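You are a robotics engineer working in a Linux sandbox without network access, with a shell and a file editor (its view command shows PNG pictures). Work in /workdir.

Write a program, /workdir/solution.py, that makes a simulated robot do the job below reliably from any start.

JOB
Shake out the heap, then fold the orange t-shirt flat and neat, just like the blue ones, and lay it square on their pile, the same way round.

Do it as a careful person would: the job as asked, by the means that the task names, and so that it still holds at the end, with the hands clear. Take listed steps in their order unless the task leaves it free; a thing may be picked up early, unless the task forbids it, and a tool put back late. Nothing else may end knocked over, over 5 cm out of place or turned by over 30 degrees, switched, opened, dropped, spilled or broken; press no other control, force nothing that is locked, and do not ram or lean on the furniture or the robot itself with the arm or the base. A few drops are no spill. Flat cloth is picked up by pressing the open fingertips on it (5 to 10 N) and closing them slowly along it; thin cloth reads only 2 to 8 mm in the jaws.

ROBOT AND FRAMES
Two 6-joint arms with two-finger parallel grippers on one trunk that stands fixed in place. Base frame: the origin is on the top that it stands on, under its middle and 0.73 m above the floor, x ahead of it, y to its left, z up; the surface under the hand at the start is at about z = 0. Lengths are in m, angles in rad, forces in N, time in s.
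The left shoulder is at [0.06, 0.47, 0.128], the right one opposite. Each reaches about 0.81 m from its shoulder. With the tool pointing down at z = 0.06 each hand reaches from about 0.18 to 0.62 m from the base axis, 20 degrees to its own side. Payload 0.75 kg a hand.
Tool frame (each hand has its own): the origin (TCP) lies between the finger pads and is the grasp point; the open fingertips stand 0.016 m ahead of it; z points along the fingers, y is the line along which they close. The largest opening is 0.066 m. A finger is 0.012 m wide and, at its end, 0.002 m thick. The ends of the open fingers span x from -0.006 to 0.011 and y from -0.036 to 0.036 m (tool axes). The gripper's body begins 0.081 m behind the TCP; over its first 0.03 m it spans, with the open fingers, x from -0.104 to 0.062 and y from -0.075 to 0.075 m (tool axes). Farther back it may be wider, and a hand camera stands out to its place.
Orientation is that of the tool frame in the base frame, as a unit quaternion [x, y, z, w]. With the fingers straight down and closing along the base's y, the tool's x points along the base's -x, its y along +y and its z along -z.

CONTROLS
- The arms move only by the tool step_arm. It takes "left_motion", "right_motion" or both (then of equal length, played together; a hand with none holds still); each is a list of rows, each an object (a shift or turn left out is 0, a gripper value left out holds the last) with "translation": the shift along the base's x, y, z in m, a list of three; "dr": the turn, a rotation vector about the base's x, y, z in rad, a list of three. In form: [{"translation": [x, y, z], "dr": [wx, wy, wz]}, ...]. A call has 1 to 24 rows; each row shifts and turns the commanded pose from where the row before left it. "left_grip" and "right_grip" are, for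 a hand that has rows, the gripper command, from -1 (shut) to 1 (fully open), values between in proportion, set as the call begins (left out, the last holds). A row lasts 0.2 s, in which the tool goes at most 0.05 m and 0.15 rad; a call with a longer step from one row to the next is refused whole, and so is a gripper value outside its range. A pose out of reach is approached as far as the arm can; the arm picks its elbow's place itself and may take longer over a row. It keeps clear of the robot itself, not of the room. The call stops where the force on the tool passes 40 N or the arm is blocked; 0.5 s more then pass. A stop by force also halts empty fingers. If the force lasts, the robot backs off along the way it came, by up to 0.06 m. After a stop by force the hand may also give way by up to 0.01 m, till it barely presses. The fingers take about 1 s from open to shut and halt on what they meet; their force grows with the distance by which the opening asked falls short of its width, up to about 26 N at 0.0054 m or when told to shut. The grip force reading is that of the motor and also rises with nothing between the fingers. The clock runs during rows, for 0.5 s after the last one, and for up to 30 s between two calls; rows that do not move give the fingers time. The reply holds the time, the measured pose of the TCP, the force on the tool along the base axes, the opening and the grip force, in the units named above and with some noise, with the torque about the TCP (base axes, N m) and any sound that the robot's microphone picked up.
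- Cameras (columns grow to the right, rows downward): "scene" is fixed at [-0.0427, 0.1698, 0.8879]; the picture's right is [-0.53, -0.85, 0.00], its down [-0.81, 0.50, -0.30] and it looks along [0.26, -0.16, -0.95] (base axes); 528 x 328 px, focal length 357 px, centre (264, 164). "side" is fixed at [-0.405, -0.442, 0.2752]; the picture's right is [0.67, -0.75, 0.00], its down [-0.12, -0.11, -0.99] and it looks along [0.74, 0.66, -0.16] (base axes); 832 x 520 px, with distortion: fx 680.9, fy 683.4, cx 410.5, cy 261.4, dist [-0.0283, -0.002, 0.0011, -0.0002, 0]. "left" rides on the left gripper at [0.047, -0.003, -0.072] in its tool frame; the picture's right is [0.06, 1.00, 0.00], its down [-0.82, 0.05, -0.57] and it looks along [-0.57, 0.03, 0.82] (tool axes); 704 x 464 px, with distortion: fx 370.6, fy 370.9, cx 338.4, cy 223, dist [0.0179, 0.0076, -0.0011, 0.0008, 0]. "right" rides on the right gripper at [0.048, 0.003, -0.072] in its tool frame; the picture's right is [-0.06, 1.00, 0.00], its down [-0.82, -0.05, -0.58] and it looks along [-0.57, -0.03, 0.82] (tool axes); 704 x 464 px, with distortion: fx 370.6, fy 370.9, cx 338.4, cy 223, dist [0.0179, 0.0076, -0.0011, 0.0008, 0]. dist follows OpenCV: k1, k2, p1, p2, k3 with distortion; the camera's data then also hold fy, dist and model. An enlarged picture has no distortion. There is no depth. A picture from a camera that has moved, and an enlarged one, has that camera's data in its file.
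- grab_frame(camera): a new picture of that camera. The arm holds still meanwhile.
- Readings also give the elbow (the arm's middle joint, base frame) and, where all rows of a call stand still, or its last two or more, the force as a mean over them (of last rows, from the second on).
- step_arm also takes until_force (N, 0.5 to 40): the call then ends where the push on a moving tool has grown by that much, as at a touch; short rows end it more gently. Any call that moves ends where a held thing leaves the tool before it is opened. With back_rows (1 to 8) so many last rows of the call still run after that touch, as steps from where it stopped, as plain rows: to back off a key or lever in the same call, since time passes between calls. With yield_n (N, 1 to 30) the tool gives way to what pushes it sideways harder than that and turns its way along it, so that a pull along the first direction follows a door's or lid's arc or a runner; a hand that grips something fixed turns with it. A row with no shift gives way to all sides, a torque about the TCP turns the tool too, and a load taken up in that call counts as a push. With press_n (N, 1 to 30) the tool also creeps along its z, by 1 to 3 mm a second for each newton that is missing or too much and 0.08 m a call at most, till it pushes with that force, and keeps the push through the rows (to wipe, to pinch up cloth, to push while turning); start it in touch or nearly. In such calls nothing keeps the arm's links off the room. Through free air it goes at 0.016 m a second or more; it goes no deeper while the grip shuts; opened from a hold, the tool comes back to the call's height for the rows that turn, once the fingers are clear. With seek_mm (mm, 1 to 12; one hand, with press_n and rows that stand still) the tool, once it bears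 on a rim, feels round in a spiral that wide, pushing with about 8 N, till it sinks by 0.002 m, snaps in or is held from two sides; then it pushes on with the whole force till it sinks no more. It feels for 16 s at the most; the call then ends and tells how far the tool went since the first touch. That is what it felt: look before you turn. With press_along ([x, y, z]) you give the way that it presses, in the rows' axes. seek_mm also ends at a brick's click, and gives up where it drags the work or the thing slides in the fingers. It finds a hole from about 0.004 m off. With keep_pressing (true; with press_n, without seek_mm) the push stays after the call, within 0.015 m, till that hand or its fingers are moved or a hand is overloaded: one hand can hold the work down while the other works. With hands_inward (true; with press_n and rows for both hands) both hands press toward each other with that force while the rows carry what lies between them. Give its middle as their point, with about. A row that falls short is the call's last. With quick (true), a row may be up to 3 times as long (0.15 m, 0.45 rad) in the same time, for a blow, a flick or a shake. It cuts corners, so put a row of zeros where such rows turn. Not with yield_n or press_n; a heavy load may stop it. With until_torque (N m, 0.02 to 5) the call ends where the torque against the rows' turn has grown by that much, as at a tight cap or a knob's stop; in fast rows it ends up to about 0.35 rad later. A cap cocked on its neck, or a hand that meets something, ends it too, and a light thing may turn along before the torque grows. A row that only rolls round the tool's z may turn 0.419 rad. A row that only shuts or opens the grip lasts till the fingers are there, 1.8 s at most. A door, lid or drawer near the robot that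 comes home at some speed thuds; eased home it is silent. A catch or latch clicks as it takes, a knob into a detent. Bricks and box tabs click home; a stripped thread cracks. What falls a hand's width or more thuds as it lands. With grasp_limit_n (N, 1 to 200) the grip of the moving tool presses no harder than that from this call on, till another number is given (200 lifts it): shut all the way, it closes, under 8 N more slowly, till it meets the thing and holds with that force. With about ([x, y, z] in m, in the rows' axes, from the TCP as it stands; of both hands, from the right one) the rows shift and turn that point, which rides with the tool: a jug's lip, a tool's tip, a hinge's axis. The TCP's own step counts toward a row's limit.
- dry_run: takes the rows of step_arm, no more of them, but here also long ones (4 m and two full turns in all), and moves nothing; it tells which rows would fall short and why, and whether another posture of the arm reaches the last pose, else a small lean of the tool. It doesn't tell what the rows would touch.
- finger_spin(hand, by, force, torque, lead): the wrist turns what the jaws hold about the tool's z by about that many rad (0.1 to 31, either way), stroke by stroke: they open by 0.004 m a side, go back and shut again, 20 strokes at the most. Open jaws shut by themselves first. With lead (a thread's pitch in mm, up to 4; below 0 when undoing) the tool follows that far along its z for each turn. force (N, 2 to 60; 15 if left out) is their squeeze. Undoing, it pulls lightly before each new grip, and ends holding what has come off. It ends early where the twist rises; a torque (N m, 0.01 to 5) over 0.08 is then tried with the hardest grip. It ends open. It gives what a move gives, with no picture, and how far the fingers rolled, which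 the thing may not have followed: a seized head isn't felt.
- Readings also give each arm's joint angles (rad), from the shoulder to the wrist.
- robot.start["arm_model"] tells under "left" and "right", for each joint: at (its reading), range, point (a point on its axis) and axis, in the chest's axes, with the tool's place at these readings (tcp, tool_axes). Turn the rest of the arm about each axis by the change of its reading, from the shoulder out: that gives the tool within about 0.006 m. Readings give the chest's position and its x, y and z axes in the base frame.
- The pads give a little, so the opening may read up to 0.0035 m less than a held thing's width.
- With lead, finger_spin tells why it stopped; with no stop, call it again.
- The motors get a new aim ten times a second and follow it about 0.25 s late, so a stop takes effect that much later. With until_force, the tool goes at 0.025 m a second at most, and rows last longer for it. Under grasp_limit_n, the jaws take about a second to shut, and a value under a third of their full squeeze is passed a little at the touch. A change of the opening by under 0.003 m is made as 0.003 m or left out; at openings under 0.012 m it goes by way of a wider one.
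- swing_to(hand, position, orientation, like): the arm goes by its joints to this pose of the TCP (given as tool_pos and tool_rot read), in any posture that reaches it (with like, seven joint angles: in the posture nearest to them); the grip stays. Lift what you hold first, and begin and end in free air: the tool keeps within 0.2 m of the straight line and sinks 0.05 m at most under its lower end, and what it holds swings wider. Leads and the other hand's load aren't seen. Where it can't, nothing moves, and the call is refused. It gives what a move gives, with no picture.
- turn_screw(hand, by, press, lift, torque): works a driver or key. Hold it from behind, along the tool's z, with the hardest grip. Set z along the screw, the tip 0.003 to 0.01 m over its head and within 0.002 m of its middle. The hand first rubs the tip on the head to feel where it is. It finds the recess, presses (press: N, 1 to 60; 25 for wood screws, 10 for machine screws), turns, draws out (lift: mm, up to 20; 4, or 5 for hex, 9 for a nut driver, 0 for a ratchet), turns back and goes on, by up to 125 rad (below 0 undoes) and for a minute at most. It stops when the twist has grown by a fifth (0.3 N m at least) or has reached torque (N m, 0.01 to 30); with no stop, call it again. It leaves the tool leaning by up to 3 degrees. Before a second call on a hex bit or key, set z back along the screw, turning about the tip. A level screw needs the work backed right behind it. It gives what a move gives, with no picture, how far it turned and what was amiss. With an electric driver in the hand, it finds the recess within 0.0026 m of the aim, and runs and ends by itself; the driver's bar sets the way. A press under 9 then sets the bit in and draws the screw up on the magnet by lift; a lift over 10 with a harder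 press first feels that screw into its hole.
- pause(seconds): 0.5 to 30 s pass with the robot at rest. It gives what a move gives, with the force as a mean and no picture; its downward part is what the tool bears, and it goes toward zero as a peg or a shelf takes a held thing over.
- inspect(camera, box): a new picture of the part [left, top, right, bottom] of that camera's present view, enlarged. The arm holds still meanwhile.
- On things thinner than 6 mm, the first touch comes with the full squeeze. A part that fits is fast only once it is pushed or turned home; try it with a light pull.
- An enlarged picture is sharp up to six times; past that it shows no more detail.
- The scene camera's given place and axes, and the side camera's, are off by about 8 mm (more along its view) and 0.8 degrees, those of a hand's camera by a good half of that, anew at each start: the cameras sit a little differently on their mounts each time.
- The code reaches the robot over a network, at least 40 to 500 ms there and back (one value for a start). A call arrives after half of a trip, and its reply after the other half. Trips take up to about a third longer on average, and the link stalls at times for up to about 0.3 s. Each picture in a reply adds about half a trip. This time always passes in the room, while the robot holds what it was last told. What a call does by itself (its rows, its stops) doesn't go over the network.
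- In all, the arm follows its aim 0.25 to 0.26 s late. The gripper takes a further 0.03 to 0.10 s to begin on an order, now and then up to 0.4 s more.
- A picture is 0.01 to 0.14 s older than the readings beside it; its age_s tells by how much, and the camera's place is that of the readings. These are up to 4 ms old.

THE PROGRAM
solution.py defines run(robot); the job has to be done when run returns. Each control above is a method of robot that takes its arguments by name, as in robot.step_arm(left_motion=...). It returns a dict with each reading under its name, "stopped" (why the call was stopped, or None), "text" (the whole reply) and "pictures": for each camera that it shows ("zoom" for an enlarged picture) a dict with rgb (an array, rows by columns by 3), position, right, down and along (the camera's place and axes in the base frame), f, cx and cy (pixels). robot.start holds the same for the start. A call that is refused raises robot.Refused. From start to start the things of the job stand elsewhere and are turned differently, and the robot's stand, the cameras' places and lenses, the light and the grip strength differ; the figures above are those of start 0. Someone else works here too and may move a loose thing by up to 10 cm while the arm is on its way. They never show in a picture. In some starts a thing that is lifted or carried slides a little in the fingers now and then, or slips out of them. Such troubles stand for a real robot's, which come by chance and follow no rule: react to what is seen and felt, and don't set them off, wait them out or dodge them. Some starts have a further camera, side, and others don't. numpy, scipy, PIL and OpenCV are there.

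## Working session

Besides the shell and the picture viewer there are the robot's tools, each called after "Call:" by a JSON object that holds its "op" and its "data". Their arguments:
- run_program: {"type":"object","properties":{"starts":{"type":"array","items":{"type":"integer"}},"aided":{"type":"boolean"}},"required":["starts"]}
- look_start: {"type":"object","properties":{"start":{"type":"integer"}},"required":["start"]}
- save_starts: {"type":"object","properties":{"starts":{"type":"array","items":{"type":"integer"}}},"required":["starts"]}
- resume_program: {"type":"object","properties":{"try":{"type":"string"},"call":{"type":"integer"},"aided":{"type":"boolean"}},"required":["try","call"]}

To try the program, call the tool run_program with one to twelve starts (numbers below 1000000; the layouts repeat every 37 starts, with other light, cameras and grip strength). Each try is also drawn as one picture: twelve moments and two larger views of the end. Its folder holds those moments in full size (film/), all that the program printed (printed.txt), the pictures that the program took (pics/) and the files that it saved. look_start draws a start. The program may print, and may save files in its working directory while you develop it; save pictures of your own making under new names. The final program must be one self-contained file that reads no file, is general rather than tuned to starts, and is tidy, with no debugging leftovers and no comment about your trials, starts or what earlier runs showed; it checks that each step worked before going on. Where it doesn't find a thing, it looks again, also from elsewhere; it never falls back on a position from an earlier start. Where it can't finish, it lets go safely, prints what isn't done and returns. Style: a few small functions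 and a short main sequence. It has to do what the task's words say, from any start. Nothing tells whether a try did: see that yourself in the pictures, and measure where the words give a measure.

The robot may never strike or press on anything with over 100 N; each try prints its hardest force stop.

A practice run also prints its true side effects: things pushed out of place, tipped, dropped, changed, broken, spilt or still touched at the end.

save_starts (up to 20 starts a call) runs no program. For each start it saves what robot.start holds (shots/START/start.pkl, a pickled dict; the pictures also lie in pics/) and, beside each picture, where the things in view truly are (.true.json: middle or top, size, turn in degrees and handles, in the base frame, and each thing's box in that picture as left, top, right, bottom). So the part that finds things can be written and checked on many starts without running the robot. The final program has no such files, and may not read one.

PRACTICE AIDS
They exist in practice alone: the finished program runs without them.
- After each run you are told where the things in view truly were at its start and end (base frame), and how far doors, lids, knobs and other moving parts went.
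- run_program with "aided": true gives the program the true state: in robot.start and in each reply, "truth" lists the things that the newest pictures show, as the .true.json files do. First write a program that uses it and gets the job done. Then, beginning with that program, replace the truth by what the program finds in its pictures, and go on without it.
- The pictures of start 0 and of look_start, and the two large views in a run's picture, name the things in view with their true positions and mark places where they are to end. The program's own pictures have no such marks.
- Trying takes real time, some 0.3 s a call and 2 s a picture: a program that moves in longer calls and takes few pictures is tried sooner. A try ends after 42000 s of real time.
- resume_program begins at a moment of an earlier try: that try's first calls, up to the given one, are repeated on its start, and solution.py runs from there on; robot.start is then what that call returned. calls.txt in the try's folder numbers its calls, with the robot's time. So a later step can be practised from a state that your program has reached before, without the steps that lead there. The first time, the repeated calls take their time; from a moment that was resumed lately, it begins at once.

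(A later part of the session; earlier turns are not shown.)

```bash
cd /workdir && sed -n 420,820p dev/job.py
```

```text
    def __init__(self, robot):
        self.robot, self.now = robot, robot.start
        self.aim = {h: self.measured(h) for h in HANDS}
        self.offset = {h: np.zeros(2) for h in HANDS}  # from the scene camera's map to each hand's own

    def measured(self, hand):
        turn, joints = Rotation.from_quat(self.now[hand + "_tool_rot"]), self.now[hand + "_joint angles"]
        ahead = turn.apply([0, 0, 1])
        tilt = np.arctan2(norm(ahead[:2]), -ahead[2]) * heading(direction(ahead))
        yaw = np.unwrap([SIDE[hand] * (joints[-1] - joints[0]), direction((tilted(-tilt) * turn).apply([-1, 0, 0]))])[1]
        return np.array([*self.now[hand + "_tool_pos"] + TIP * ahead, yaw, *tilt])

    def tip(self, hand):
        return self.measured(hand)[:3] - at(self.offset[hand], 0)

    def holds(self, hand, least=0.0004):
        return least < self.now[hand + "_finger_gap"] < 0.025

    def pose(self, hand, xy, z, yaw=None, tilt=(0, 0)):
        tip = at(xy + self.offset[hand], z)
        if SIDE[hand] * tip[1] < 0:
            tip[0] = max(tip[0], PAST_POLE)
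        return np.array([*tip, *within_reach(tip - SHOULDER[hand], yaw, tilt)])

    def withdrawn(self, hand, by):
        return moved(self.aim[hand], -by * fingers(self.aim[hand][4:]))

    def shifted(self, hand, by):
        return reachable(hand, moved(self.aim[hand], by))

    def parked(self, hand):
        return self.pose(hand, (0.29, 0.42 * SIDE[hand]), 0.18)

    def call(self, rows, ends, gap, **options):
        grips = {} if gap is None else {h + "_grip": 2 * gap / FULL_GAP - 1 for h in rows}
        self.now = self.robot.step_arm(**{h + "_motion": r for h, r in rows.items()}, **grips, **options)
        pressed = np.array(options.get("press_along", (0, 0, 0)))
        for h in ends:
            pose = self.measured(h)
            ends[h] = moved(ends[h], ((pose - ends[h])[:3] @ pressed + 0.006) * pressed)
            sag = 0.01 if rows[h][-1]["translation"][2] < -0.01 else 0.05  # friction holds a rising arm low
            lag = np.clip(ends[h] - pose, (-0.01, -0.01, -0.01, -0.1, -0.1, -0.1), (0.01, 0.01, sag, 0.1, 0.1, 0.1))
            self.aim[h] = pose if self.now["stopped"] else pose + lag
        require(not self.now["stopped"], self.now["stopped"])
        require(all(norm((ends[h] - self.aim[h])[:2]) < 0.03 for h in ends), "an arm fell short of its aim")

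    def go(self, paths, gap=None, step=0.049, **options):
        """Lead each hand through its list of poses, the hands keeping time with each other."""
        rows, poses = {h: [] for h in paths}, {h: [self.aim[h]] for h in paths}
        for i in range(max(map(len, paths.values()))):
            legs = {h: (poses[h][-1], path[min(i, len(path) - 1)]) for h, path in paths.items()}
            longest = 8 * norm([steps_between(*leg, 8) for leg in legs.values()], axis=3).max((0, 2))
            count = 1 + int(max(longest / (step, max(0.145, 3 * step))))
            for h, leg in legs.items():
                rows[h] += [{"translation": d.tolist(), "dr": w.tolist()} for d, w in zip(*steps_between(*leg, count))]
                poses[h] += list(np.linspace(*leg, count + 1)[1:])
        if step > 0.05:
            options["quick"] = True
        for i in range(0, max(map(len, rows.values())), 24):
            self.call({h: rows[h][i:i + 24] for h in paths}, {h: poses[h][:i + 25][-1] for h in paths}, gap, **options)

    def insist(self, paths, *how):
        """Go; where a stretched or hemmed-in arm cuts the move short, try its last legs again."""
        for rest in (0, -2):
            with suppress(Setback):
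                return self.go({h: path[rest:] for h, path in paths.items()}, *how)
        self.go({h: [self.shifted(h, (0, 0, 0.03)), path[-1]] for h, path in paths.items()}, *how)

    def carry(self, paths, **options):
        self.go(paths, **options)
        require(all(map(self.holds, paths)), "the cloth slipped from the fingers")

    def settle(self, poses):
        """Make up for what the soft joints have left of the way to these poses."""
        with suppress(Setback):
            for _ in range(4):
                rest = {h: np.clip(pose - self.measured(h), -0.02, 0.02)[:3] for h, pose in poses.items()}
                if np.abs(list(rest.values())).max() < 0.004 or any(norm(self.now[h + "_ft_force"]) > 30 for h in poses):
                    break
                self.go({h: 2 * [moved(self.aim[h], rest[h])] for h in poses})

    def apart(self):
        return (self.tip("left") - self.tip("right"))[:2]

    def tauten(self):
        """Draw the hands apart until the cloth between them is taut."""
        across = heading(direction(self.apart()))
        self.go({h: [moved(self.aim[h], 0.01 * SIDE[h] * across)] for h in HANDS})
        self.go({"left": 20 * [self.aim["left"]]}, press_n=5, press_along=at(across, 0).tolist())

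    def let_go(self, hands=HANDS, gap=0.035, brush=None):
        """Open the fingers and draw them back, or on by the shift brush to wipe the held edge flat; then park."""
        paths = {}
        for h in hands:
            back = -fingers(self.aim[h][4:])
            clear = 0.04 * back if brush is None else at(brush, 0.012)
            paths[h] = [self.shifted(h, by) for by in (0.001 * back, 0.002 * back, clear / 2, clear, clear + 0.01 * back + (0, 0, 0.06))] + [self.parked(h)]
        self.insist(paths, gap, 0.09)

    def picture(self, hand):
        """The hand camera's picture, with a mask of the part that is clear of the fingers."""
        pic = dict(self.robot.grab_frame(camera=hand)["pictures"][hand])
        u, v = project(pic, self.measured(hand)[:3])
        rows, columns = np.indices(pic["rgb"].shape[:2])[..., None]
        between = (5 * self.now[hand + "_finger_gap"] - 0.06) * pic["f"] + 0.3 * np.maximum(rows - v, 0)
        return {**pic, "clear": (rows < v - 0.11 * pic["f"]) | (abs(columns - u) < between)}

    def sight(self, hand, xy, cloth, colour=orange, z=0.005):
        """Match the hand camera's view of the cloth near xy with the map, and so correct that hand's offset."""
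        pic = self.picture(hand)
        found = colour(top_view(pic, z))
        known = grown(top_view(pic, z, pic["clear"]).any(2), -0.003) & (norm(GRID - xy - self.offset[hand], axis=2) < 0.08)
        if found[known].sum() < 60:
            return
        steps = np.arange(-0.04, 0.041, CELL)
        shifts = np.stack(np.meshgrid(steps, steps), -1).reshape(-1, 2)
        wrong = (sample(cloth, GRID[known][::3] - self.offset[hand] - shifts[:, None]) != found[known][::3]).mean(1)
        best = np.argmin(wrong + 30 * np.sum(shifts ** 2, 1))
        slant = (xy + self.offset[hand] - pic["position"][:2]) / (pic["position"][2] - z)
        doubt = np.clip(norm(slant) - 0.7, 0, 1) * (shifts[best] @ slant) / (slant @ slant)  # seen aslant, raised cloth seems farther off
        if wrong[best] < 0.2:
            self.offset[hand] = np.clip(self.offset[hand] + shifts[best] - doubt * slant, -0.05, 0.05)
        note("sight", hand, xy.round(3), self.offset[hand].round(3), round(wrong[best], 3))

    def over(self, hand, spot, z, back=0.0):
        xy, yaw, *tilt = spot
        pose = self.pose(hand, xy, z, yaw, *tilt)
        if reach(hand, xy + self.offset[hand]) > 0.59:  # only fingers that close across their lean both meet the table
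            level = self.pose(hand, xy, z)[3]
            pose = self.pose(hand, xy, z, level + np.pi * np.fix((pose[3] - level) / 2.2), *tilt)
        return reachable(hand, moved(pose, -back * fingers(pose[4:])))

    def hover(self, spots, gap, z=0.0):
        self.go({h: [self.over(h, s, z + up, 0.05) for up in (0.07, 0.025)] for h, s in spots.items()}, gap, 0.07)

    def press(self, paths, gap=None, step=0.049, force=6):
        self.go(paths, gap, step, press_n=force, press_along=[0, 0, -1])

    def touch(self, spots, z=0.0):
        """Press the open fingertips on each hand's (place, yaw, tilt)."""
        for slack in (0.0, 0.01):
            low = {h: z + slack + np.interp(reach(h, s[0]), (0.55, 0.72), (0.004, 0.022)) for h, s in spots.items()}
            with suppress(Setback):
                self.go({h: [self.over(h, s, low[h] + 0.03)] for h, s in spots.items()})
                return self.press({h: [self.over(h, s, low[h] + up) for up in [0.012] + 6 * [0]] for h, s in spots.items()})

    def pinch(self, spots, z=0.0):
        """Touch the spots and close the fingers; True if all hold cloth."""
        self.touch(spots, z)
        for _ in range(2):
            with suppress(Setback):
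                self.press({h: [self.withdrawn(h, 0.0004 * i) for i in range(1, 6)] for h in spots}, 0)
                break
        return all(map(self.holds, spots))

    def creep(self, goals):
        """Slide the fingertips along the table to these places."""
        for move in (partial(self.press, force=3), self.go, self.go):
            with suppress(Setback):
                return move({h: [self.shifted(h, at(xy + self.offset[h] - self.aim[h][:2], 0.002))] for h, xy in goals.items()}, step=0.0035)

    def slip_out(self, hands, z, gap=0.027):
        """Open the hands at the height z and draw their lower fingers out from under the cloth; then park."""
        with suppress(Setback):
            self.go({h: 2 * [self.shifted(h, (0, 0, z - self.aim[h][2]))] for h in hands})
        way = (0, 0.001), (0, 0.002), (0, 0.003), (0.075, 0.028)
        self.insist({h: [self.shifted(h, at(-by * heading(direction(self.aim[h][4:])), up)) for by, up in way] for h in hands}, gap, 0.02)
        self.let_go(hands, gap)

    def take(self, spots, cloth, gap=0.036, least=0.0004):
        """Pinch the cloth at each hand's spot, again where the jaws hold less than least."""
        for _ in range(3):
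            self.hover(spots, gap)
            for h, (xy, *_) in spots.items():
                self.sight(h, xy, cloth)
            self.pinch(spots)
            spots = {h: (further_in(cloth, xy, 0.004), *rest) for h, (xy, *rest) in spots.items() if not self.holds(h, least)}
            if not spots:
                return True
            self.go({h: [self.withdrawn(h, by) for by in (0.005, 0.012)] for h in spots}, gap)
        return False


# ---------------------------------------------------------------- spreading

def far_tip(table, cloth, hand, origin):
    """A spot just inside that end of the cloth which is farthest from origin."""
    cloth = cloth & table.can_pinch(hand, GRID)
    require(cloth.any(), "the shirt is out of reach")
    return further_in(cloth, GRID[cloth][norm(GRID[cloth] - origin, axis=1).argmax()], 0.016)


def trail(arms, table, hand, length):
    """Let the shirt hang from one hand and draw it out on the table toward that hand's side."""
    y = min(length - 0.33, 0.06)
    way = (-0.08, 0.3), (y, length + 0.03), (y - 0.05, length - 0.05), (-0.2, 0.15), (0.2 - length if length < 0.5 else -0.33, 0.13)
    arms.carry({hand: [arms.pose(hand, (table.lane + 0.04 * (y < -0.3), -y * SIDE[hand]), z) for y, z in way]}, step=0.07)


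def take_far_tip(arms, table, hand, origin):
    for _ in range(3):
        cloth, _ = table.look()
        spot = far_tip(table, cloth, hand, origin)
        note("tip", spot)
        require(not arms.holds(OTHER[hand]) or norm(spot - arms.tip(OTHER[hand])[:2]) > 0.25, "the shirt hangs bunched up")
        if arms.take({hand: (spot, None)}, cloth, 0.04):
            return
        arms.let_go([hand])
    raise Setback("the end of the shirt could not be picked up")


def lean_back(xy):
    """A tilt that keeps the wrist out in front while the fingertips come close to the robot."""
    return np.clip((xy[0] - 0.1) / HAND_LENGTH, -0.45, 0), 0


def shake_and_lay(arms, ends, far_end, angle):
    """Shake the shirt and draw it onto the table against the heading angle, from far_end to the hands' ends."""
    away = heading(angle)
    drops = {h: (far_end - ends[h]) @ away for h in HANDS}

    def hanging(h, ahead, above):
        return at(ends[h] + (drops[h] + ahead) * away, drops[h] + above)

    def lead(way, step):
        arms.carry({h: [arms.pose(h, p[:2], p[2], angle - SIDE[h] * np.pi / 2, lean_back(p)) for p in way(h)] for h in HANDS}, step=step)
    run_up = max(a for a in np.arange(-0.2, 0.11, 0.01) if a == -0.2 or all(norm(hanging(h, a, 0.04) - SHOULDER[h]) < 0.75 for h in HANDS))
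    arms.carry({h: [arms.shifted(h, (-0.15 * max(arms.tip(h)[0] - 0.15, 0), 0, 0.1))] for h in HANDS})  # clear of the pile
    lead(lambda h: [hanging(h, run_up - 0.16, 0.06)], 0.07)
    lead(lambda h: [hanging(h, run_up - 0.09 - 0.08 * (i % 2), 0.09 - 0.05 * (i % 2)) for i in range(5)], 0.13)
    lead(lambda h: [hanging(h, run_up, 0.04), hanging(h, run_up, 0.02), at(ends[h] + 0.05 * away, 0.06), at(ends[h], 0.03)], 0.049)


def put_down(arms):
    middle = (arms.tip("left") + arms.tip("right")) / 2
    arms.go({h: [moved(arms.aim[h], at(0.05 * (middle - arms.tip(h)), -0.018))] for h in HANDS})
    arms.let_go()


def loosen(arms, table):
    """Pick up the heap by its middle, be it on the table or on the pile, and draw it out. Returns the hand used."""
    spot = GRID.reshape(-1, 2)[np.argmax(depth_in(table.look()[0]))]
    on_table = sample(table.free, spot)
    if not on_table:
        camera = arms.robot.start["pictures"]["scene"]["position"]
        spot = spot + (camera[:2] - spot) * (PILE_TOP + 0.02) / camera[2]
    hand = "right" if on_table and reach("right", spot) < 0.7 else min(HANDS, key=lambda h: reach(h, spot))
    for z in (0.05, 0) if on_table else (0.062, 0.056):
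        arms.hover({hand: (spot, None)}, 0.04, z)
        if arms.pinch({hand: (spot, None)}, z):
            break
    arms.carry({hand: [arms.shifted(hand, (0, 0, 0.22))]})
    trail(arms, table, hand, 0.38)
    arms.let_go([hand])
    return hand


def open_hold(table, cloth, fit, hand, hold):
    """How badly this hold on the flat shirt lies for the hand (1 is too bad), and the spot to pinch for it."""
    (d,), (normal,) = past_fold(fit, hold[None])
    doubled = abs(d.item()) * (sample(PATTERN, hold - 2 * d * normal + MAP_MIDDLE) > -0.01)
    buried = abs(sample(depth_in(cloth), placed(fit, RIM[norm(RIM - hold, axis=1) < 0.06]))).mean()
    spot, miss = table.hold_near(cloth, hand, placed(fit, hold[None])[0])
    return 5 * (doubled + buried + miss) + 1.5 * max(0, reach(hand, spot) - 0.55), spot


def open_side(table, cloth, fit, holds):
    """How badly these two holds lie for the two hands, and the hands' spots."""
    troubles, (left, right) = zip(*(open_hold(table, cloth, fit, *pair) for pair in zip(HANDS, holds)))
    crowded = norm(left - right) < norm(holds[0] - holds[1]) - 0.06 or left[1] < right[1] - 0.15
    return sum(troubles) + crowded, {"left": (left, direction(right - left)), "right": (right, direction(left - right))}


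def take_known_end(arms, table, cloth, view):
    """Pinch a hem corner or a shoulder, such that shaking brings the hem to the left hand. Returns the hand used, or None."""
    (fit, cost), (hem, shoulder) = fit_shirt(cloth, table.hidden(cloth, view)), BY_SHOULDER
    for hand, hold, most in ("left", hem, 0.2), ("right", shoulder, 0.25), ("left", hem, 0.8):
        trouble, spot = min((open_hold(table, cloth, fit, hand, hold * (side, 1)) for side in (1, -1)), key=itemgetter(0))
        note("end", hand, hold is hem, round(cost, 2), round(trouble, 3), spot.round(3))
        if cost < 1.25 and trouble < most:
            if arms.take({hand: (spot, None)}, cloth, 0.04):
                return hand
            arms.let_go([hand])
    return None


def shake_out(arms, table):
    """Go hand over hand to two far ends of the shirt, shake it between them and lay it down."""
    site, (cloth, view) = table.shaking_site, table.look()
    heaped = area(cloth & table.free) < 0.05
    hand = None if heaped else take_known_end(arms, table, cloth, view)
    if not hand:
        hand, origin = "right", (table.lane, 0.4 * SIDE[loosen(arms, table)]) if heaped else (-0.5, 0)
        take_far_tip(arms, table, hand, origin)
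    trail(arms, table, hand, 0.53)
    take_far_tip(arms, table, OTHER[hand], (table.lane, 0.4 * SIDE[hand]))
    span = min(0.52, norm(arms.apart()) + 0.45 * arms.tip(hand)[2])
    note("span", round(span, 3))
    shake_and_lay(arms, {h: site.point(-0.11, SIDE[h] * span / 2) for h in HANDS}, site.point(0.24, 0), site.angle)
    put_down(arms)


def take_side(arms, table, site):
    """Pinch one side of the shirt at its hem and shoulder; of a shirt laid at a site, the far side. True if that works."""
    for _ in range(2):
        cloth, view = table.look()
        if area(cloth) < 0.07:
            break
        hidden = table.hidden(cloth, view) | (site.local(GRID)[..., 0] < -0.08 if site else False)
        fit, cost = fit_shirt(cloth, hidden, site)
        trouble, spots = min((open_side(table, cloth, fit, BY_SHOULDER * (side, 1)) for side in ((1,) if site else (1, -1))), key=itemgetter(0))
        note("fit", fit.round(3).tolist(), round(cost, 2), "area", round(area(cloth), 3), "flaw", round(flaw(cloth, hidden, fit, cost)[0], 2), "side", round(trouble, 2))
        if cost > (1.9 if site else 1.25) or trouble > 1:
            break
        if arms.take(spots, cloth):
            return True
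        arms.let_go()
    return False


def lay_sideways(arms, site, pinched, slant):
    """Shake the shirt, its held side drawn taut from the length pinched, and lay it at the site.

    By slant, the hem is held higher, so that the shoulders do not roll in."""
    ends = np.array([site.point(0.02 - a, b) for a, b in BY_SHOULDER])
    full = norm(ends[0] - ends[1])
    note("hold", False, round(pinched, 3))
    ends = ends.mean(0) + np.clip(full, pinched + 0.01, pinched + 0.028) / full * (ends - ends.mean(0))
    shake_and_lay(arms, dict(zip(HANDS, ends)), site.point(0.265, -0.128), site.angle - slant)


def lay_to_fold(arms, table, tolerance):
    """Lay down the shirt that is held by one side. Returns where it lies, and whether flat on its front."""
    site, pinched, slant = table.folding_site, norm(arms.apart()), 0.03
    for _ in range(2):
        lay_sideways(arms, site, pinched, slant)
        cloth, view = table.look()
        hidden = table.hidden(cloth, view) | (site.local(GRID)[..., 0] < -0.1)
        fit, cost = fit_shirt(cloth, hidden, site)
        laid, (rumpled, at_hem) = Site(fit[:2], fit[2]), flaw(cloth, hidden, fit, cost)
        astray = max(norm(laid.local(arms.tip(h)[:2]) - (0.02 - a, b)) for h, (a, b) in zip(HANDS, BY_SHOULDER))
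        note("laid", fit.round(3).tolist(), round(cost, 2), "s", slant, "flaw", round(rumpled, 2), "astray", round(astray, 3), "print", shows_print(view, cloth), "apart", round(norm(arms.apart()), 3))
        foldable = astray < 0.075 and pinched > 0.38 - 0.02 * tolerance and not shows_print(view, cloth)
        if not foldable or not tolerance < rumpled < 2.5:
            break
        slant += -0.06 if at_hem else 0.08
    return laid, foldable and rumpled < tolerance


# ---------------------------------------------------------------- folding

def crease(table, site, sign):
    """The line (slope and distance from the middle) of the folded edge on one side of the shirt, or None."""
    cloth, view = table.look()
    a, b = (site.local(edge_points(cloth, table.hidden(cloth, view))) - (0.005, 0)).T  # a raised edge seems farther off
    on = (abs(sign * a - 0.11) < 0.045) & (abs(b - 0.02) < 0.19)
    return stats.theilslopes(sign * a[on], b[on], method="joint")[:2] if on.sum() > 6 and np.ptp(b[on]) > 0.08 else None


def fold_side(arms, table, site, holds, sign, line):
    """Turn the held side of the shirt (the far one if sign is 1) over, until it creases at the distance line from the middle."""
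    def pose(hand, a, b, z, turn):
        xy = site.point(sign * a, b)
        return arms.pose(hand, xy, z, site.angle - SIDE[hand] * np.pi / 2, sign * max(0.19 * turn, sign * lean_back(xy)[0]) * heading(site.angle))
    ends, paths = {}, {}
    for h, held, taken_up in zip(HANDS, holds[:, 0], (0.022, 0.033 if holds is BY_SLEEVE else 0.022)):
        a, b = site.local(arms.tip(h)[:2])
        held = min(held, abs(a) + 0.04)
        ends[h] = np.array([2 * line - held + taken_up, b])
        paths[h] = [pose(h, np.interp(np.cos(t), (-1, 1), (ends[h][0], abs(a))), b, 0.016 + 0.6 * (held - line) * np.sin(t), t)
                    for t in np.linspace(0, np.pi, 6)[1:]]
    arms.carry(paths, step=0.045)
    least = {h: end + (0.012, 0) for h, end in ends.items()}  # a narrower flap springs open
    for _ in range(3):
        found = crease(table, site, sign)
        excess = {h: np.clip(np.polyval(found, 0.8 * b) - line, (a - least[h][0]) / 1.6, 0.02) if found else 0.0 for h, (a, b) in ends.items()}
        note("crease", sign, round(line, 3), found and np.round(found, 3), {h: round(x, 3) for h, x in excess.items()})
        if max(map(abs, excess.values())) < 0.004:
            break
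        ends = {h: end - (1.6 * excess[h], 0) for h, end in ends.items()}
        arms.carry({h: [pose(h, *end, z, np.pi) for z in (0.03, 0.016, 0.016)] for h, end in ends.items()})
    arms.let_go(brush=-sign * 0.035 * heading(site.angle))


def fold_far_side(arms, table, site, tolerance):
    """Fold in the second side, unless the shirt shows itself rumpled. Returns where it then lies, or None."""
    for _ in range(3):
        cloth, view = table.look()
        hidden = table.hidden(cloth, view)
        fit, cost = fit_shirt(cloth, hidden, site, HALF_WIDTH)
        site, excess = Site(fit[:2], fit[2]), fit[4] - HALF_WIDTH
        trouble, spots = open_side(table, cloth, fit, BY_SLEEVE)
        note("fit", fit.round(3).tolist(), round(cost, 2), "area", round(area(cloth), 3), "flaw", round(flaw(cloth, hidden, fit, cost)[0], 2), "far", round(trouble, 2))
        if trouble > 1 or max(flaw(cloth, hidden, fit, cost)[0], abs(excess) / 0.012) > tolerance + 0.35:
            return None
        if arms.take(spots, cloth):
            fold_side(arms, table, site, BY_SLEEVE, 1, HALF_WIDTH - 0.4 * excess)
            return site
        arms.let_go()
    return None
```

```bash
cd /workdir && sed -n 820,1250p dev/job.py
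```

```text
    return None


def spread_and_fold_sides(arms, table):
    """Shake the shirt and turn it over until it lies flat on its front, then fold in both sides."""
    site, turns = None, 0
    for tolerance in np.linspace(0.6, 1.5, 22):
        if turns == 5 or not take_side(arms, table, site):
            site, turns = None, 0
            shake_out(arms, table)
            continue
        turns += 1
        site, flat = lay_to_fold(arms, table, tolerance)
        if not flat:
            put_down(arms)
            continue
        fold_side(arms, table, site, BY_SHOULDER, -1, HALF_WIDTH)
        strip = fold_far_side(arms, table, site, tolerance)
        if strip:
            return strip
    raise Setback("the shirt would not lie flat")


def slide(arms, hand, site, goal, spot=(0, 0), z=0.0):
    """Press the open fingers on the shirt, at this spot of its site, and slide it to the goal."""
    turn, xy = goal.angle - site.angle, site.point(*spot)
    spots = {hand: (xy, direction(xy - SHOULDER[hand][:2]) - turn / 2)}
    arms.hover(spots, FULL_GAP, z)
    arms.touch(spots, z + 0.004)
    height, yaw = arms.aim[hand][2:4]
    arms.press({hand: [arms.pose(hand, goal.point(*spot), height, yaw + turn)]}, step=0.02)
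    arms.let_go([hand], FULL_GAP)


def squared(cloth, site):
    """The site, turned little from the given one, of the rectangle round the cloth, and that rectangle's size."""
    points = GRID[cloth]
    site = min((site._replace(angle=site.angle + turn) for turn in np.arange(-0.78, 0.79, 0.01)),
               key=lambda s: np.ptp(np.percentile(s.local(points[::3]), (1, 99), axis=0), axis=0).prod())
    low, high = np.percentile(site.local(points), (0, 100), axis=0)
    return site._replace(middle=site.point(*(low + high) / 2)), high - low + CELL


def corner(cloth, site, side, end, inside):
    """The spot, in the site's axes, that lies so far inside one side and one end of the cloth."""
    a, b = (site.local(GRID[cloth]) * (side, end)).T
    line = np.percentile(a[abs(np.percentile(b, 97) - 0.03 - b) < 0.015], 98) + 0.004 - inside[0]
    return np.array([line, np.percentile(b[abs(line - a) < 0.008], 99) + 0.002 - inside[1]]) * (side, end)


def fold_in_half(arms, table, site):
    """Slide the hem to where both hands reach it, draw the shirt back by it, and lay it on the shoulders."""
    goal = Site((0.21, -0.135) - arms.offset["right"], 0.04)
    slide(arms, "right", site, goal, (0, -0.13))
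    cloth, _ = table.look()
    site, size = squared(cloth, goal)
    note("strip", site.middle.round(3), round(site.angle, 3), size.round(3), "fill", round(area(cloth) / size.prod(), 2))
    require(0.19 < size[0] < 0.24 and size[1] > 0.45, "the sides are not folded in neatly")

    def tilt(hand, toward_hem):
        return turned(np.array([-0.45 if hand == "left" else 0.1, toward_hem]), site.angle)

    def lead(way):
        paths = {h: [arms.pose(h, site.point(*q[i]), z, site.angle, tilt(h, pitch)) for q, z, pitch in way] for i, h in enumerate(HANDS)}
        arms.carry(paths, step=0.045)
        arms.settle({h: path[-1] for h, path in paths.items()})
    holds = {h: corner(cloth, site, SIDE[h], 1, (0.024, 0.018)) for h in HANDS}
    wider = sum(SIDE[h] * (holds[h] - corner(cloth, site, SIDE[h], -1, (0.028, 0.058)))[0] for h in HANDS)
    require(arms.take({h: (site.point(*q), site.angle, tilt(h, -0.12)) for h, q in holds.items()}, cloth, 0.045, 0.0015),
            "the hem could not be picked up")
    starts = np.array([site.local(arms.tip(h)[:2]) for h in HANDS])
    lead([(starts + (0, 0.03), 0.04, 0), (starts + (0, 0.18), 0.06, -0.2)])
    starts += (0, 0.18)
    cloth, view = table.look()
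    shoulder, way = corner(cloth, site, 1, -1, (0.039, 0.058)), np.array([-0.008, 0.118 - size[1]])
    note("way", (shoulder - holds["left"] - (0, 0.18)).round(3), round(wider, 3), round(sample(depth_in(view.any(2)), site.point(*shoulder)), 3))
    if sample(depth_in(view.any(2)), site.point(*shoulder)) > 0.05:
        way = np.clip(shoulder - holds["left"] - (0, 0.18), way - (0.04, 0.015), way + (0.04, 0.01))
    ends = starts[0] + way + turned(starts - starts[0], direction(way) + np.pi / 2)
    ends[1, 0] += np.clip(wider + 0.01, 0.017, 0.03)  # a slack hem lets the front come taut when the sides are gripped
    lead([(starts + part * (ends - starts), z, pitch) for part, z, pitch in ((0.2, 0.15, 0), (0.5, 0.17, 0.2), (0.78, 0.135, 0.5), (0.95, 0.07, 0.6), (1, 0.022, 0.6))])
    arms.let_go(brush=site.point(0, -0.035) - site.middle)
    return site


def side_grip(hand, middle, across, turn, dip, grip=(0, 0)):
    """The pose of a hand that has one side of the folded shirt between its fingers, the shirt turned over by turn.

    The fingertips are at grip (outward, toward the fold) from middle."""
    inward, to_fold = at(-SIDE[hand] * heading(across), 0), at(np.cos(turn) * heading(across + np.pi / 2), -np.sin(turn))
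    tip, (c, s) = middle - grip[0] * inward + grip[1] * to_fold, heading(SKEW[hand])
    ahead = c * inward + s * to_fold
    tilt = np.array(within_reach(tip - SHOULDER[hand], None, (np.arccos(-ahead[2]) - dip) * heading(direction(ahead)))[1:])
    yaw = direction(tilted(-tilt).apply(SIDE[hand] * (c * to_fold - s * inward)))
    return np.array([*tip, np.unwrap([across + SIDE[hand] * (np.pi / 2 - turn), yaw])[1], *tilt])


def spot_fingers(arms, cloth, z, within):
    """Correct the hands' offsets by where the tips of their upper fingers, at the height z, show against the cloth."""
    view = top_view(arms.robot.grab_frame(camera="scene")["pictures"]["scene"], z)
    notches = grown(grown(largest(orange(view) & grown(cloth, 0.04)), 0.03), -0.034) & ~orange(view)
    for h in HANDS:
        ahead = heading(direction(arms.aim[h][4:]))
        tip = arms.tip(h)[:2] + 0.27 * (arms.now[h + "_finger_gap"] - 0.013) * ahead
        finger = GRID[notches & (norm(GRID - tip, axis=2) < within)]
        if len(finger) > 15 and sample(depth_in(view.any(2)), tip) > 0.035:
            arms.offset[h] = arms.offset[h] + tip - finger[np.argsort(finger @ ahead)[-10:]].mean(0)
            note("finger", h if z < 0.05 else h.upper()[0], len(finger), (tip - finger[np.argsort(finger @ ahead)[-10:]].mean(0)).round(3), arms.offset[h].round(3))


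def scoop(arms, cloth, edges, across, least):
    """Slide each hand's lower finger, the way it points, under an edge of the folded shirt, and close on it.

    True if the jaws hold that much at least."""
    def place(h, depth, toward_fold=0.0):
        toward_fold += np.interp(depth, (0.018, 0.041, 0.055), (-0.023 * np.tan(SKEW[h]), 0, 0.01))
        return edges[h] + turned(np.array([-SIDE[h] * depth, toward_fold]), across)

    def spots(*where):
        poses = {h: side_grip(h, at(edges[h], 0.02), across, 0, STEEP) for h in HANDS}
        return {h: (place(h, *where), pose[3], pose[4:]) for h, pose in poses.items()}
    above = {h: [arms.over(h, spot, z) for z in (0.11, 0.062)] for h, spot in spots(0.055, 0.04).items()}
    arms.go(above, 0, 0.07)
    arms.settle({h: path[-1] for h, path in above.items()})
    spot_fingers(arms, cloth, 0.062, 0.05)
    arms.hover(spots(-0.012), 0.05, 0.021)
    arms.touch(spots(-0.012), 0.021)
    for depth in (0.018, 0.03):
        arms.creep({h: place(h, depth) for h in HANDS})
        spot_fingers(arms, cloth, 0.044, 0.03)
    hands = HANDS
    for depth in (0.041, 0.055):
        arms.creep({h: place(h, depth) for h in hands})
        look(arms)
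        arms.go({h: 5 * [arms.aim[h]] for h in hands}, 0)
        hands = [h for h in hands if not arms.holds(h, least)]
        if not hands:
            return True
        arms.go({h: 3 * [arms.shifted(h, (0, 0, 0.003))] for h in hands}, 0.05)
    return False


def take_shoulders(arms, table, site):
    """Grip all layers at both sides of the folded shirt, just short of its hem. Returns each hand's distance from the fold."""
    for least in (0.0057, 0.0045):
        cloth, _ = table.look()
        site, size = squared(cloth, site)
        note("packet", site.middle.round(3), round(site.angle, 3), size.round(3), "fill", round(area(cloth) / size.prod(), 2))
        require(all(abs(size - (0.215, 0.255)) < 0.025), "the shirt is not folded to the size of the others")
        across, b = site.angle % np.pi, np.clip(2 * size[1] - 0.445, 0.065, 0.09) - size[1] / 2
        row = GRID[cloth & (abs(site.local(GRID)[..., 1] - b) < 0.01)]
        edges = {h: site.point(site.local(row[np.argmax(SIDE[h] * row @ heading(across))])[0], b) for h in HANDS}
        if scoop(arms, cloth, edges, across, least):
            drops = {h: size[1] / 2 - 0.015 - site.local(arms.tip(h)[:2])[1] for h in HANDS}
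            way = (0, 0.036, STEEP), (0.015, 0.087, LEVEL)
            arms.carry({h: [side_grip(h, at(arms.measured(h)[:2] + by * heading(across + np.pi / 2), z), across, 0, dip) for by, z, dip in way]
                        for h in HANDS}, step=0.012)
            with suppress(Setback):
                arms.tauten()
            return drops
        arms.slip_out(HANDS, 0.035, 0.036)
    raise Setback("the folded shirt could not be picked up")


def turn_collar_away(arms, table, site, pile):
    """Slide the folded shirt round to where each hand gets at one side, the left one clear of the pile."""
    choices = [Site(p[:2], p[2]) for p in np.linspace((0.245, -0.04, 1.78), (0.16, -0.205, 2.0), 18)]
    middle, angle = min(choices, key=lambda choice: max(pile.local(choice.point(0.196, -0.185))[0], -0.16))
    goal = Site(middle - arms.offset["right"], angle)
    for _ in range(3):
        site, _ = squared(table.look()[0], site)
        if abs(site.angle - goal.angle) < 0.14:
            break
        slide(arms, "right", site, goal)
        site = goal
    return site


def lay_on_pile(arms, table, site, pile):
    """Lift the shirt by its shoulders, which turns its front up, and draw it onto the pile, the fold first."""
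    drops = take_shoulders(arms, table, turn_collar_away(arms, table, site, pile))
    arms.offset = {h: np.zeros(2) for h in HANDS}
    drop, uneven = (drops["left"] + drops["right"]) / 2, np.arcsin((drops["right"] - drops["left"]) / norm(arms.apart()))
    held, across = (arms.tip("left") + arms.tip("right"))[:2] / 2, direction(arms.apart()) - uneven
    grips = {h: (norm(arms.apart()) / 2 - 0.004) * heading(SIDE[h] * uneven) for h in HANDS}
    note("span", round(norm(arms.apart()), 3), round(drop, 3), round(uneven, 2))
    look(arms)

    def shortfall(x, y, z, *turns):
        arm = side_grip("right", (x, y, z), *turns, LEVEL, grips["right"])[:3] - SHOULDER["right"]
        return at(arm, 0) * max(0, 1 - FARTHEST / norm(arm))

    def both(x, y, z, angle, turn):
        middle = (x, y, z) - shortfall(x, y, z, angle, turn)
        return [side_grip(h, middle, angle, min(turn, most), LEVEL, grips[h]) for h, most in zip(HANDS, (np.pi, np.inf))]

    def lead(way):
        paths = dict(zip(HANDS, zip(*(both(*w) for w in way))))
        for rest in (0, -1, -1):  # a stretched arm may cut a move short
            with suppress(Setback):
                arms.carry({h: path[rest:] for h, path in paths.items()}, step=0.04)
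                return {h: path[-1] for h, path in paths.items()}
            require(all(map(arms.holds, HANDS)), "the folded shirt slipped from the fingers")
        raise Setback("the arms did not get to the pile")

    def rising(b, z, angle, turn):
        return [*held + b * heading(across + np.pi / 2), z, angle, turn]

    def landing(ahead, up, turn, swing=0.0):
        return [*pile.point(0, (1 - ahead) * drop - 0.12), PILE_TOP + up * drop, pile.angle - 0.02 + swing, turn]
    end = landing(0, 0.22, np.pi)
    short = norm(shortfall(*end))  # the left hand makes up for it alone, which swings the shirt back
    swing = 2.5 * short * (short > 0.015)
    note("short", round(short, 3))
    lead([rising(0.01, 0.13, across, 0.6), rising(0.03, 0.2, min(across, 1.7), 1.25), rising(0, 0.1 + drop, 1.45, 1.7)])
    look(arms)
    lead(np.linspace(rising(0, 0.1 + drop, 1.45, 1.7), landing(0.9, 1.25, 1.9), 5)[1:])
    look(arms)
    beyond = min(3.95, 1.85 + WRIST_ROLL + arms.now["right_joint angles"][-1])
    lead([landing(0.9, 1.25, 2.6), landing(0.9, 1.25, beyond)])  # this tips a drooping collar back off the chest
    look(arms)
    arms.settle(lead([landing(1, 1.25, 2.6), landing(1.1, 1.2, 2)]))
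    look(arms)
    arms.settle(lead([landing(1.08, 0.95, 2.05), landing(0.6, 0.7, 2.4, swing / 2), landing(0.2, 0.45, 2.9, swing), landing(0, 0.33 if swing else 0.22, np.pi, swing)]))
    look(arms)
    if swing:
        arms.slip_out(["right"], PILE_TOP + 0.058)
        pose = side_grip("left", end[:3], *end[3:], LEVEL, grips["left"])
        arms.carry({"left": [moved(pose, (0, 0, 0.01))]}, step=0.01)
        arms.settle({"left": pose})
        look(arms)
    arms.slip_out(["left"] if swing else HANDS, PILE_TOP + 0.058)


def survey(arms, xy, z):
    """The left hand's view from above xy, as a map of the plane at height z."""
    yaw = direction(xy - SHOULDER["left"][:2]) + WRIST_ROLL  # rolled over and leaning out, its camera looks straight down
    pose = arms.pose("left", xy - arms.offset["left"] + 0.04 * heading(yaw), 0.42, yaw, -0.76 * heading(yaw))
    arms.go({"left": 2 * [pose]}, FULL_GAP, 0.1)
    return top_view(arms.robot.grab_frame(camera="left")["pictures"]["left"], z)


def bulk(patch, like):
    """The site and size of a folded shirt, leaving aside what sticks out."""
    site, _ = squared(patch, like)
    low, high = np.percentile(site.local(GRID[patch]), (4, 96), axis=0)
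    return site._replace(middle=site.point(*(low + high) / 2)), (high - low) / 0.92


def pile_from_above(arms):
    """The site of the top blue shirt in the left hand's view; its second axis points to the collar."""
    for angle in (-0.5, 0.1, -1.1):
        xy = SHOULDER["left"][:2] + 0.53 * heading(angle)
        for _ in range(4):
            view = survey(arms, xy, PILE_TOP - 0.005)
            top = largest(blue(view))
            if area(top) < 0.008:
                break
            seen, size = bulk(top, Site(xy, 0.0))
            note("blue", seen.middle.round(3), size.round(3))
            if norm(seen.middle - xy) < 0.015 and 0.03 < area(top) < 0.07:
                seams = ndimage.gaussian_gradient_magnitude(np.log(channels(view)[2] + 1), 1.5)
                ways = [seen._replace(angle=seen.angle + turn * np.pi / 2) for turn in (-1, 0, 1, 2)]
                note("collar", [round(100 * seams[norm(GRID - way.point(0, 0.055), axis=2) < 0.03].mean(), 2) for way in ways])
                return max(ways, key=lambda way: seams[norm(GRID - way.point(0, 0.055), axis=2) < 0.03].mean())
            xy = seen.middle
    raise Setback("the blue pile was not found")


def find_pile(arms):
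    """The pile's site as it is seen from above, and as measured from close by."""
    kept, arms.offset["left"] = arms.offset["left"], np.zeros(2)
    seen = pile = pile_from_above(arms)
    top = filled(np.array([pile.point(*q) for q in np.vstack([FOLDED, FOLDED[::-1] * (-1, 1)])]))
    corners = []
    for q, turn, z in (FOLDED[3], -0.8, 0.1), (FOLDED[3], -0.8, 0.055), (FOLDED[1], 0.3, 0.055):
        xy, yaw = pile.point(*q), pile.angle + turn
        arms.go({"left": [arms.pose("left", xy - (0.02 + 0.5 * z) * heading(yaw), PILE_TOP + up, yaw) for up in (0.13, z)]}, step=0.07)
        arms.sight("left", xy, top, blue, PILE_TOP - 0.005)
        corners.append(xy + arms.offset["left"])
    arms.go({"left": [arms.shifted("left", (0, 0, 0.06)), arms.parked("left")]}, step=0.09)
    arms.offset["left"] = kept
    pile = pile._replace(angle=pile.angle + direction(pile.local(corners[2]) - pile.local(corners[1])) - direction(FOLDED[1] - FOLDED[3]))
    pile = pile._replace(middle=pile.middle + corners[1] - pile.point(*FOLDED[3]))
    note("pile", pile.middle.round(3), round(np.degrees(pile.angle), 1), "seen", seen.middle.round(3), round(seen.angle, 3))
    return seen, pile


def collar_offset(view, cloth, site):
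    """How far beside the middle of the folded shirt the arc of the collar's seam lies."""
    log = np.log(channels(view)[1] + 1)
    seams = ndimage.maximum_filter((ndimage.grey_closing(log, 5) - log) * grown(cloth, -0.006), 3)
    places = np.array(list(product(np.arange(-0.06, 0.061, CELL), np.arange(0.085, 0.131, CELL))))
    arcs = site.middle + turned(places[:, None] - 0.06 * heading(np.linspace(0.75, np.pi - 0.75, 25)), site.angle)
    return abs(places[np.percentile(sample(seams, arcs), 25, axis=1).argmax(), 0])


def is_neat(view, cloth, site, size):
    """Whether the shirt is a smooth rectangle as large as the blue ones, with print and collar in the middle."""
    sun, by_collar = chest_print(view, cloth), norm(GRID - site.point(0, 0.11), axis=2) < 0.08
    sticks_out, off_middle = np.max(abs(site.local(GRID[cloth])) - size / 2), norm(site.local(GRID[sun].mean(0)) - (0, -0.072))
    chest = wrinkles(view, grown(cloth, -0.016) & ~grown(sun, 0.008) & ~by_collar)
    shoulders = wrinkles(view, grown(cloth, -0.022) & (site.local(GRID)[..., 1] > 0.03))
    note("neat", "out %.3f fill %.2f wr %.3f col %.3f mid %.3f collar %.3f" % (sticks_out, area(cloth) / size.prod(), chest, shoulders, off_middle, collar_offset(view, cloth, site)))
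    square = sticks_out < 0.016 and area(cloth) > 0.9 * size.prod() and all(abs(size - PILE_SIZE) < 0.02)
    return square and chest < 0.038 and shoulders < 0.056 and off_middle < 0.022 and collar_offset(view, cloth, site) < 0.023


def square_up(arms, seen, pile, misses):
    """Make sure from above that the shirt lies neatly on the pile, sliding it if need be; its first miss is added to misses."""
    for slides in range(3):
        view = survey(arms, seen.middle, PILE_TOP + 0.015)
        arms.go({"left": [arms.parked("left")]}, step=0.1)
        cloth = grown(grown(largest(orange(view)), 0.06), -0.06)  # with the print, which may show pale
        require(area(cloth) > 0.03 and shows_print(view, cloth), "the shirt does not lie face up on the pile")
        site, size = bulk(cloth, seen)
        shift, turn = site.middle - seen.middle, site.angle - seen.angle
        off_edges = max(abs(seen.local(site.middle)) + abs(size - PILE_SIZE) / 2) + 0.05 * abs(turn)
        note("result", seen.local(site.middle).round(3), round(turn, 3), size.round(3), "edge %.3f blue %.4f" % (off_edges, area(largest(blue(view)))))
        look(arms)
        if not slides:
            misses.append(np.clip([*shift, turn], (-0.02, -0.02, -0.1), (0.02, 0.02, 0.1)))
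        require(is_neat(view, cloth, site, size), "the shirt on the pile is not neat")
        if off_edges < 0.02 + 0.0015 * slides and abs(turn) < 0.12 + 0.01 * slides and area(largest(blue(view))) < 0.009:
            return
        if slides < 2:
            scale = 1 / max(norm(shift), 0.012)
            beyond = Site(pile.middle - 0.017 * scale * shift, pile.angle - 0.5 * turn)  # the arm and the layers both give
            leading = (0.05, 0.02) * site.local(seen.middle) * scale  # pulled, the cloth does not ruck up
            slide(arms, "left", Site(pile.middle + shift, pile.angle + turn), beyond, leading, PILE_TOP + 0.006)
    raise Setback("the shirt is not square on the pile")


def look(arms): pass


def start_over(arms):
    """Bring what the hands still hold to the middle of the table, and let go."""
    for holding in (False, True):
        hands = [h for h in HANDS if arms.holds(h) == holding]
        with suppress(Setback):
            if hands and holding:
                arms.go({h: [arms.shifted(h, (0, 0, max(0, 0.3 - arms.aim[h][2])))] + [arms.pose(h, (0.22, 0.1 * SIDE[h]), z) for z in (0.4, 0.12)] for h in hands})
        with suppress(Setback):
            if hands:
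                arms.let_go(hands)


def run(robot):
    arms, table, misses, setbacks = Arms(robot), None, [np.zeros(3)], []
    with suppress(Setback):
        arms.go({h: [arms.pose(h, (0.3, 0.52 * SIDE[h]), 0.24)] for h in HANDS})
    while len(setbacks) < 20 and arms.now["time_s"] < 2400:
        try:
            table = table or Table(arms)
            if len(setbacks) > 1 and setbacks[-1] == setbacks[-2]:
                loosen(arms, table)
            site = fold_in_half(arms, table, spread_and_fold_sides(arms, table))
            seen, pile = find_pile(arms)
            *shift, turn = 0.5 * np.sum(misses, 0)
            lay_on_pile(arms, table, site, Site(pile.middle - shift, pile.angle - turn))
            square_up(arms, seen, pile, misses)
            return print("Done: the orange shirt lies folded on the pile.")
        except (Setback, robot.Refused) as setback:
            print("Setback:", setback)
            note("SETBACK", setback)
            setbacks.append(str(setback))
            start_over(arms)
    print("Not done: the orange shirt does not lie neatly folded on the pile.")
```

```bash
cd /workdir && cat dev/col3.py; echo ------; cat dev/build; echo ------; cat dev/spy.py; echo -----; cat dev/hook.py; echo ------; cat dev/sqt.py; echo -----; cat dev/ed.py
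```

```text
import sys; sys.path.insert(0,'/workdir/dev')
from res import *
def collar3(pic, site):
    log = ndimage.gaussian_filter(np.log(pic["rgb"][..., 1] + 1.0), 0.6)
    seams = ndimage.maximum_filter(ndimage.grey_closing(log, 7) - log, 3) * ndimage.binary_erosion(orange(pic["rgb"]), iterations=3)
    places = np.array(list(product(np.arange(-0.06, 0.061, CELL), np.arange(0.03, 0.071, CELL), (0.046, 0.052, 0.058, 0.064))))
    arcs = site.middle + turned(places[:, None, :2] + places[:, None, 2:] * ((0, 1) - heading(np.linspace(0.55, np.pi - 0.55, 31))), site.angle)
    u, v = project(pic, np.insert(arcs, 2, PILE_TOP + 0.015, -1)).T
    sc=np.percentile(ndimage.map_coordinates(seams, (v - 0.5, u - 0.5), order=1), 20, axis=0); i=sc.argmax()
    return places[i], sc[i], sc[abs(places[:,0]-places[i,0])>0.011].max(), arcs[i]
ims=[];L=[];W=235
for name,pic,seen,l in surveys(sys.argv[1]):
    view=top_view(pic,PILE_TOP+0.015); cloth = grown(grown(largest(orange(view)), 0.06), -0.06); site,size=bulk(cloth,seen)
    p,s,s2,arc=collar3(pic,site)
    a,b=np.meshgrid(np.linspace(-.13,.13,W),np.linspace(.14,.01,W//2)); xy=site.middle+turned(np.dstack([a,b]),site.angle)
    uv=project(pic,np.dstack([xy,np.full(a.shape,PILE_TOP+0.015)])).astype('f4')-0.5
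    o=cv2.remap(pic['rgb'][:,:,::-1].copy(),uv[...,0],uv[...,1],cv2.INTER_CUBIC)
    for q in site.local(arc)[::3]: cv2.circle(o,(int((q[0]+.13)/.26*W),int((.14-q[1])/.26*W)),1,(0,255,0),-1)
    ims.append(o); L.append('%s %.0f %.0f/%.0f'%(name[4:],1000*p[0],1000*s,1000*s2))
viz.sheet(ims,8,'/workdir/pics/m0.png',labels=L)
------
#!/bin/bash
cd /workdir; (cat dev/job.py; echo; tail -n +2 dev/spy.py; echo "WALL=$1"; cat dev/hook.py) > solution.py
------
"""Development wrapper: logs each call to log.txt instead of printing."""
import time, json, numpy as np
class Spy:
    def __init__(s, robot, limit=1e9):
        s.limit=limit
        s.r=robot; s.start=robot.start; s.Refused=robot.Refused; s.f=open('log.txt','w',buffering=1); s.n=0; s.t0=time.time(); s.truth=None; s.last=robot.start
        s.see(robot.start)
    def see(s,r):
        for t in r.get('truth') or []:
            if 'orange' in t['name']:
                s.truth=t; s.note('   TRUTH',json.dumps({k:t[k] for k in t if k not in('name','box')}))
            if 'blue' in t['name'] and t['centre'][2]>0.035 and (t['centre'],t['yaw'])!=s.__dict__.get('blue'):
                s.blue=t['centre'],t['yaw']; s.note('   BLUE',json.dumps(s.blue))
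    def note(s,*a): print(*a,file=s.f)
    def __getattr__(s,name):
        fn=getattr(s.r,name)
        def w(**k):
            if time.time()-s.t0>s.limit and name=='step_arm': raise TimeoutError
            r=fn(**k); s.n+=1
            d={a:(len(b) if a.endswith('motion') else (round(b,2) if isinstance(b,float) else b)) for a,b in k.items() if a!='press_along'}
            m=f"{s.n} {name} {' '.join(f'{a}={b}' for a,b in d.items())} w={time.time()-s.t0:.0f}".replace('_motion','')
            if 'left_tool_pos' in r:
                s.last=r; m+=f" t={r['time_s']}"
                for h in ('left','right'):
                    if h+'_motion' in k: m+=f" {h[0].upper()}{r[h+'_tool_pos']} F{r[h+'_ft_force']} q={r[h+'_joint angles'][6]:.1f} n={r[h+'_gripper_force']:.0f} g={r[h+'_finger_gap']}"
                x=[l for l in r['text'].split('\n') if not l.startswith(('left_','right_','chest','time_s','stops so')) and 'joints allow' not in l]
                if x: m+=' !! '+' | '.join(x)[:260]
            s.note(m); s.see(r); return r
        return w
-----


# ---- development wrapper
import traceback
_run=run
def run(robot):
    global note,look,take_side,square_up
    robot=Spy(robot,limit=WALL); note=robot.note
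    look=lambda a:[robot.grab_frame(camera=c) for c in("side","scene") if c in robot.start["pictures"]]
    ts,sq=take_side,square_up
    def take_side(*a):
        if time.time()-robot.t0>WALL-2000: raise TimeoutError
        return ts(*a)
    def square_up(*a):
        try: sq(*a); note('ACCEPTED')
        except Setback as e:
            if time.time()-robot.t0>WALL-3000: note('REJECTED',e); raise TimeoutError
            raise
        require(time.time()-robot.t0>WALL-3000,'trying the redo')
    try: _run(robot); look(None)
    except Exception: note('EXC',traceback.format_exc()[-400:])
------
import sys; sys.path.insert(0,'/workdir/dev')
import job
from res import *
class A:
    def go(s,*a,**k): pass
    def parked(s,h): pass
job.note=lambda *a:print(name,*a[1:],end=' ')
def sl(*a,**k): raise Setback('slide')
job.slide=sl
for name,pic,seen,l in surveys(sys.argv[1]):
    job.survey=lambda a,xy,z:top_view(pic,z)
    try: job.square_up(A(),seen,seen,[]); print('OK')
    except Setback as e: print(str(e)[-8:])
-----
class Ed:
    def __init__(s,p='/workdir/dev/job.py'): s.p=p; s.s=open(p).read()
    def sub(s,a,b):
        assert a in s.s,a
        s.s=s.s.replace(a,b)
    def between(s,a,b,new):
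        i=s.s.index(a); j=s.s.index(b,i+1) if b else len(s.s); s.s=s.s[:i]+new+s.s[j:]
    def __enter__(s): return s
    def __exit__(s,t,*a):
        if t is None: open(s.p,'w').write(s.s)
```

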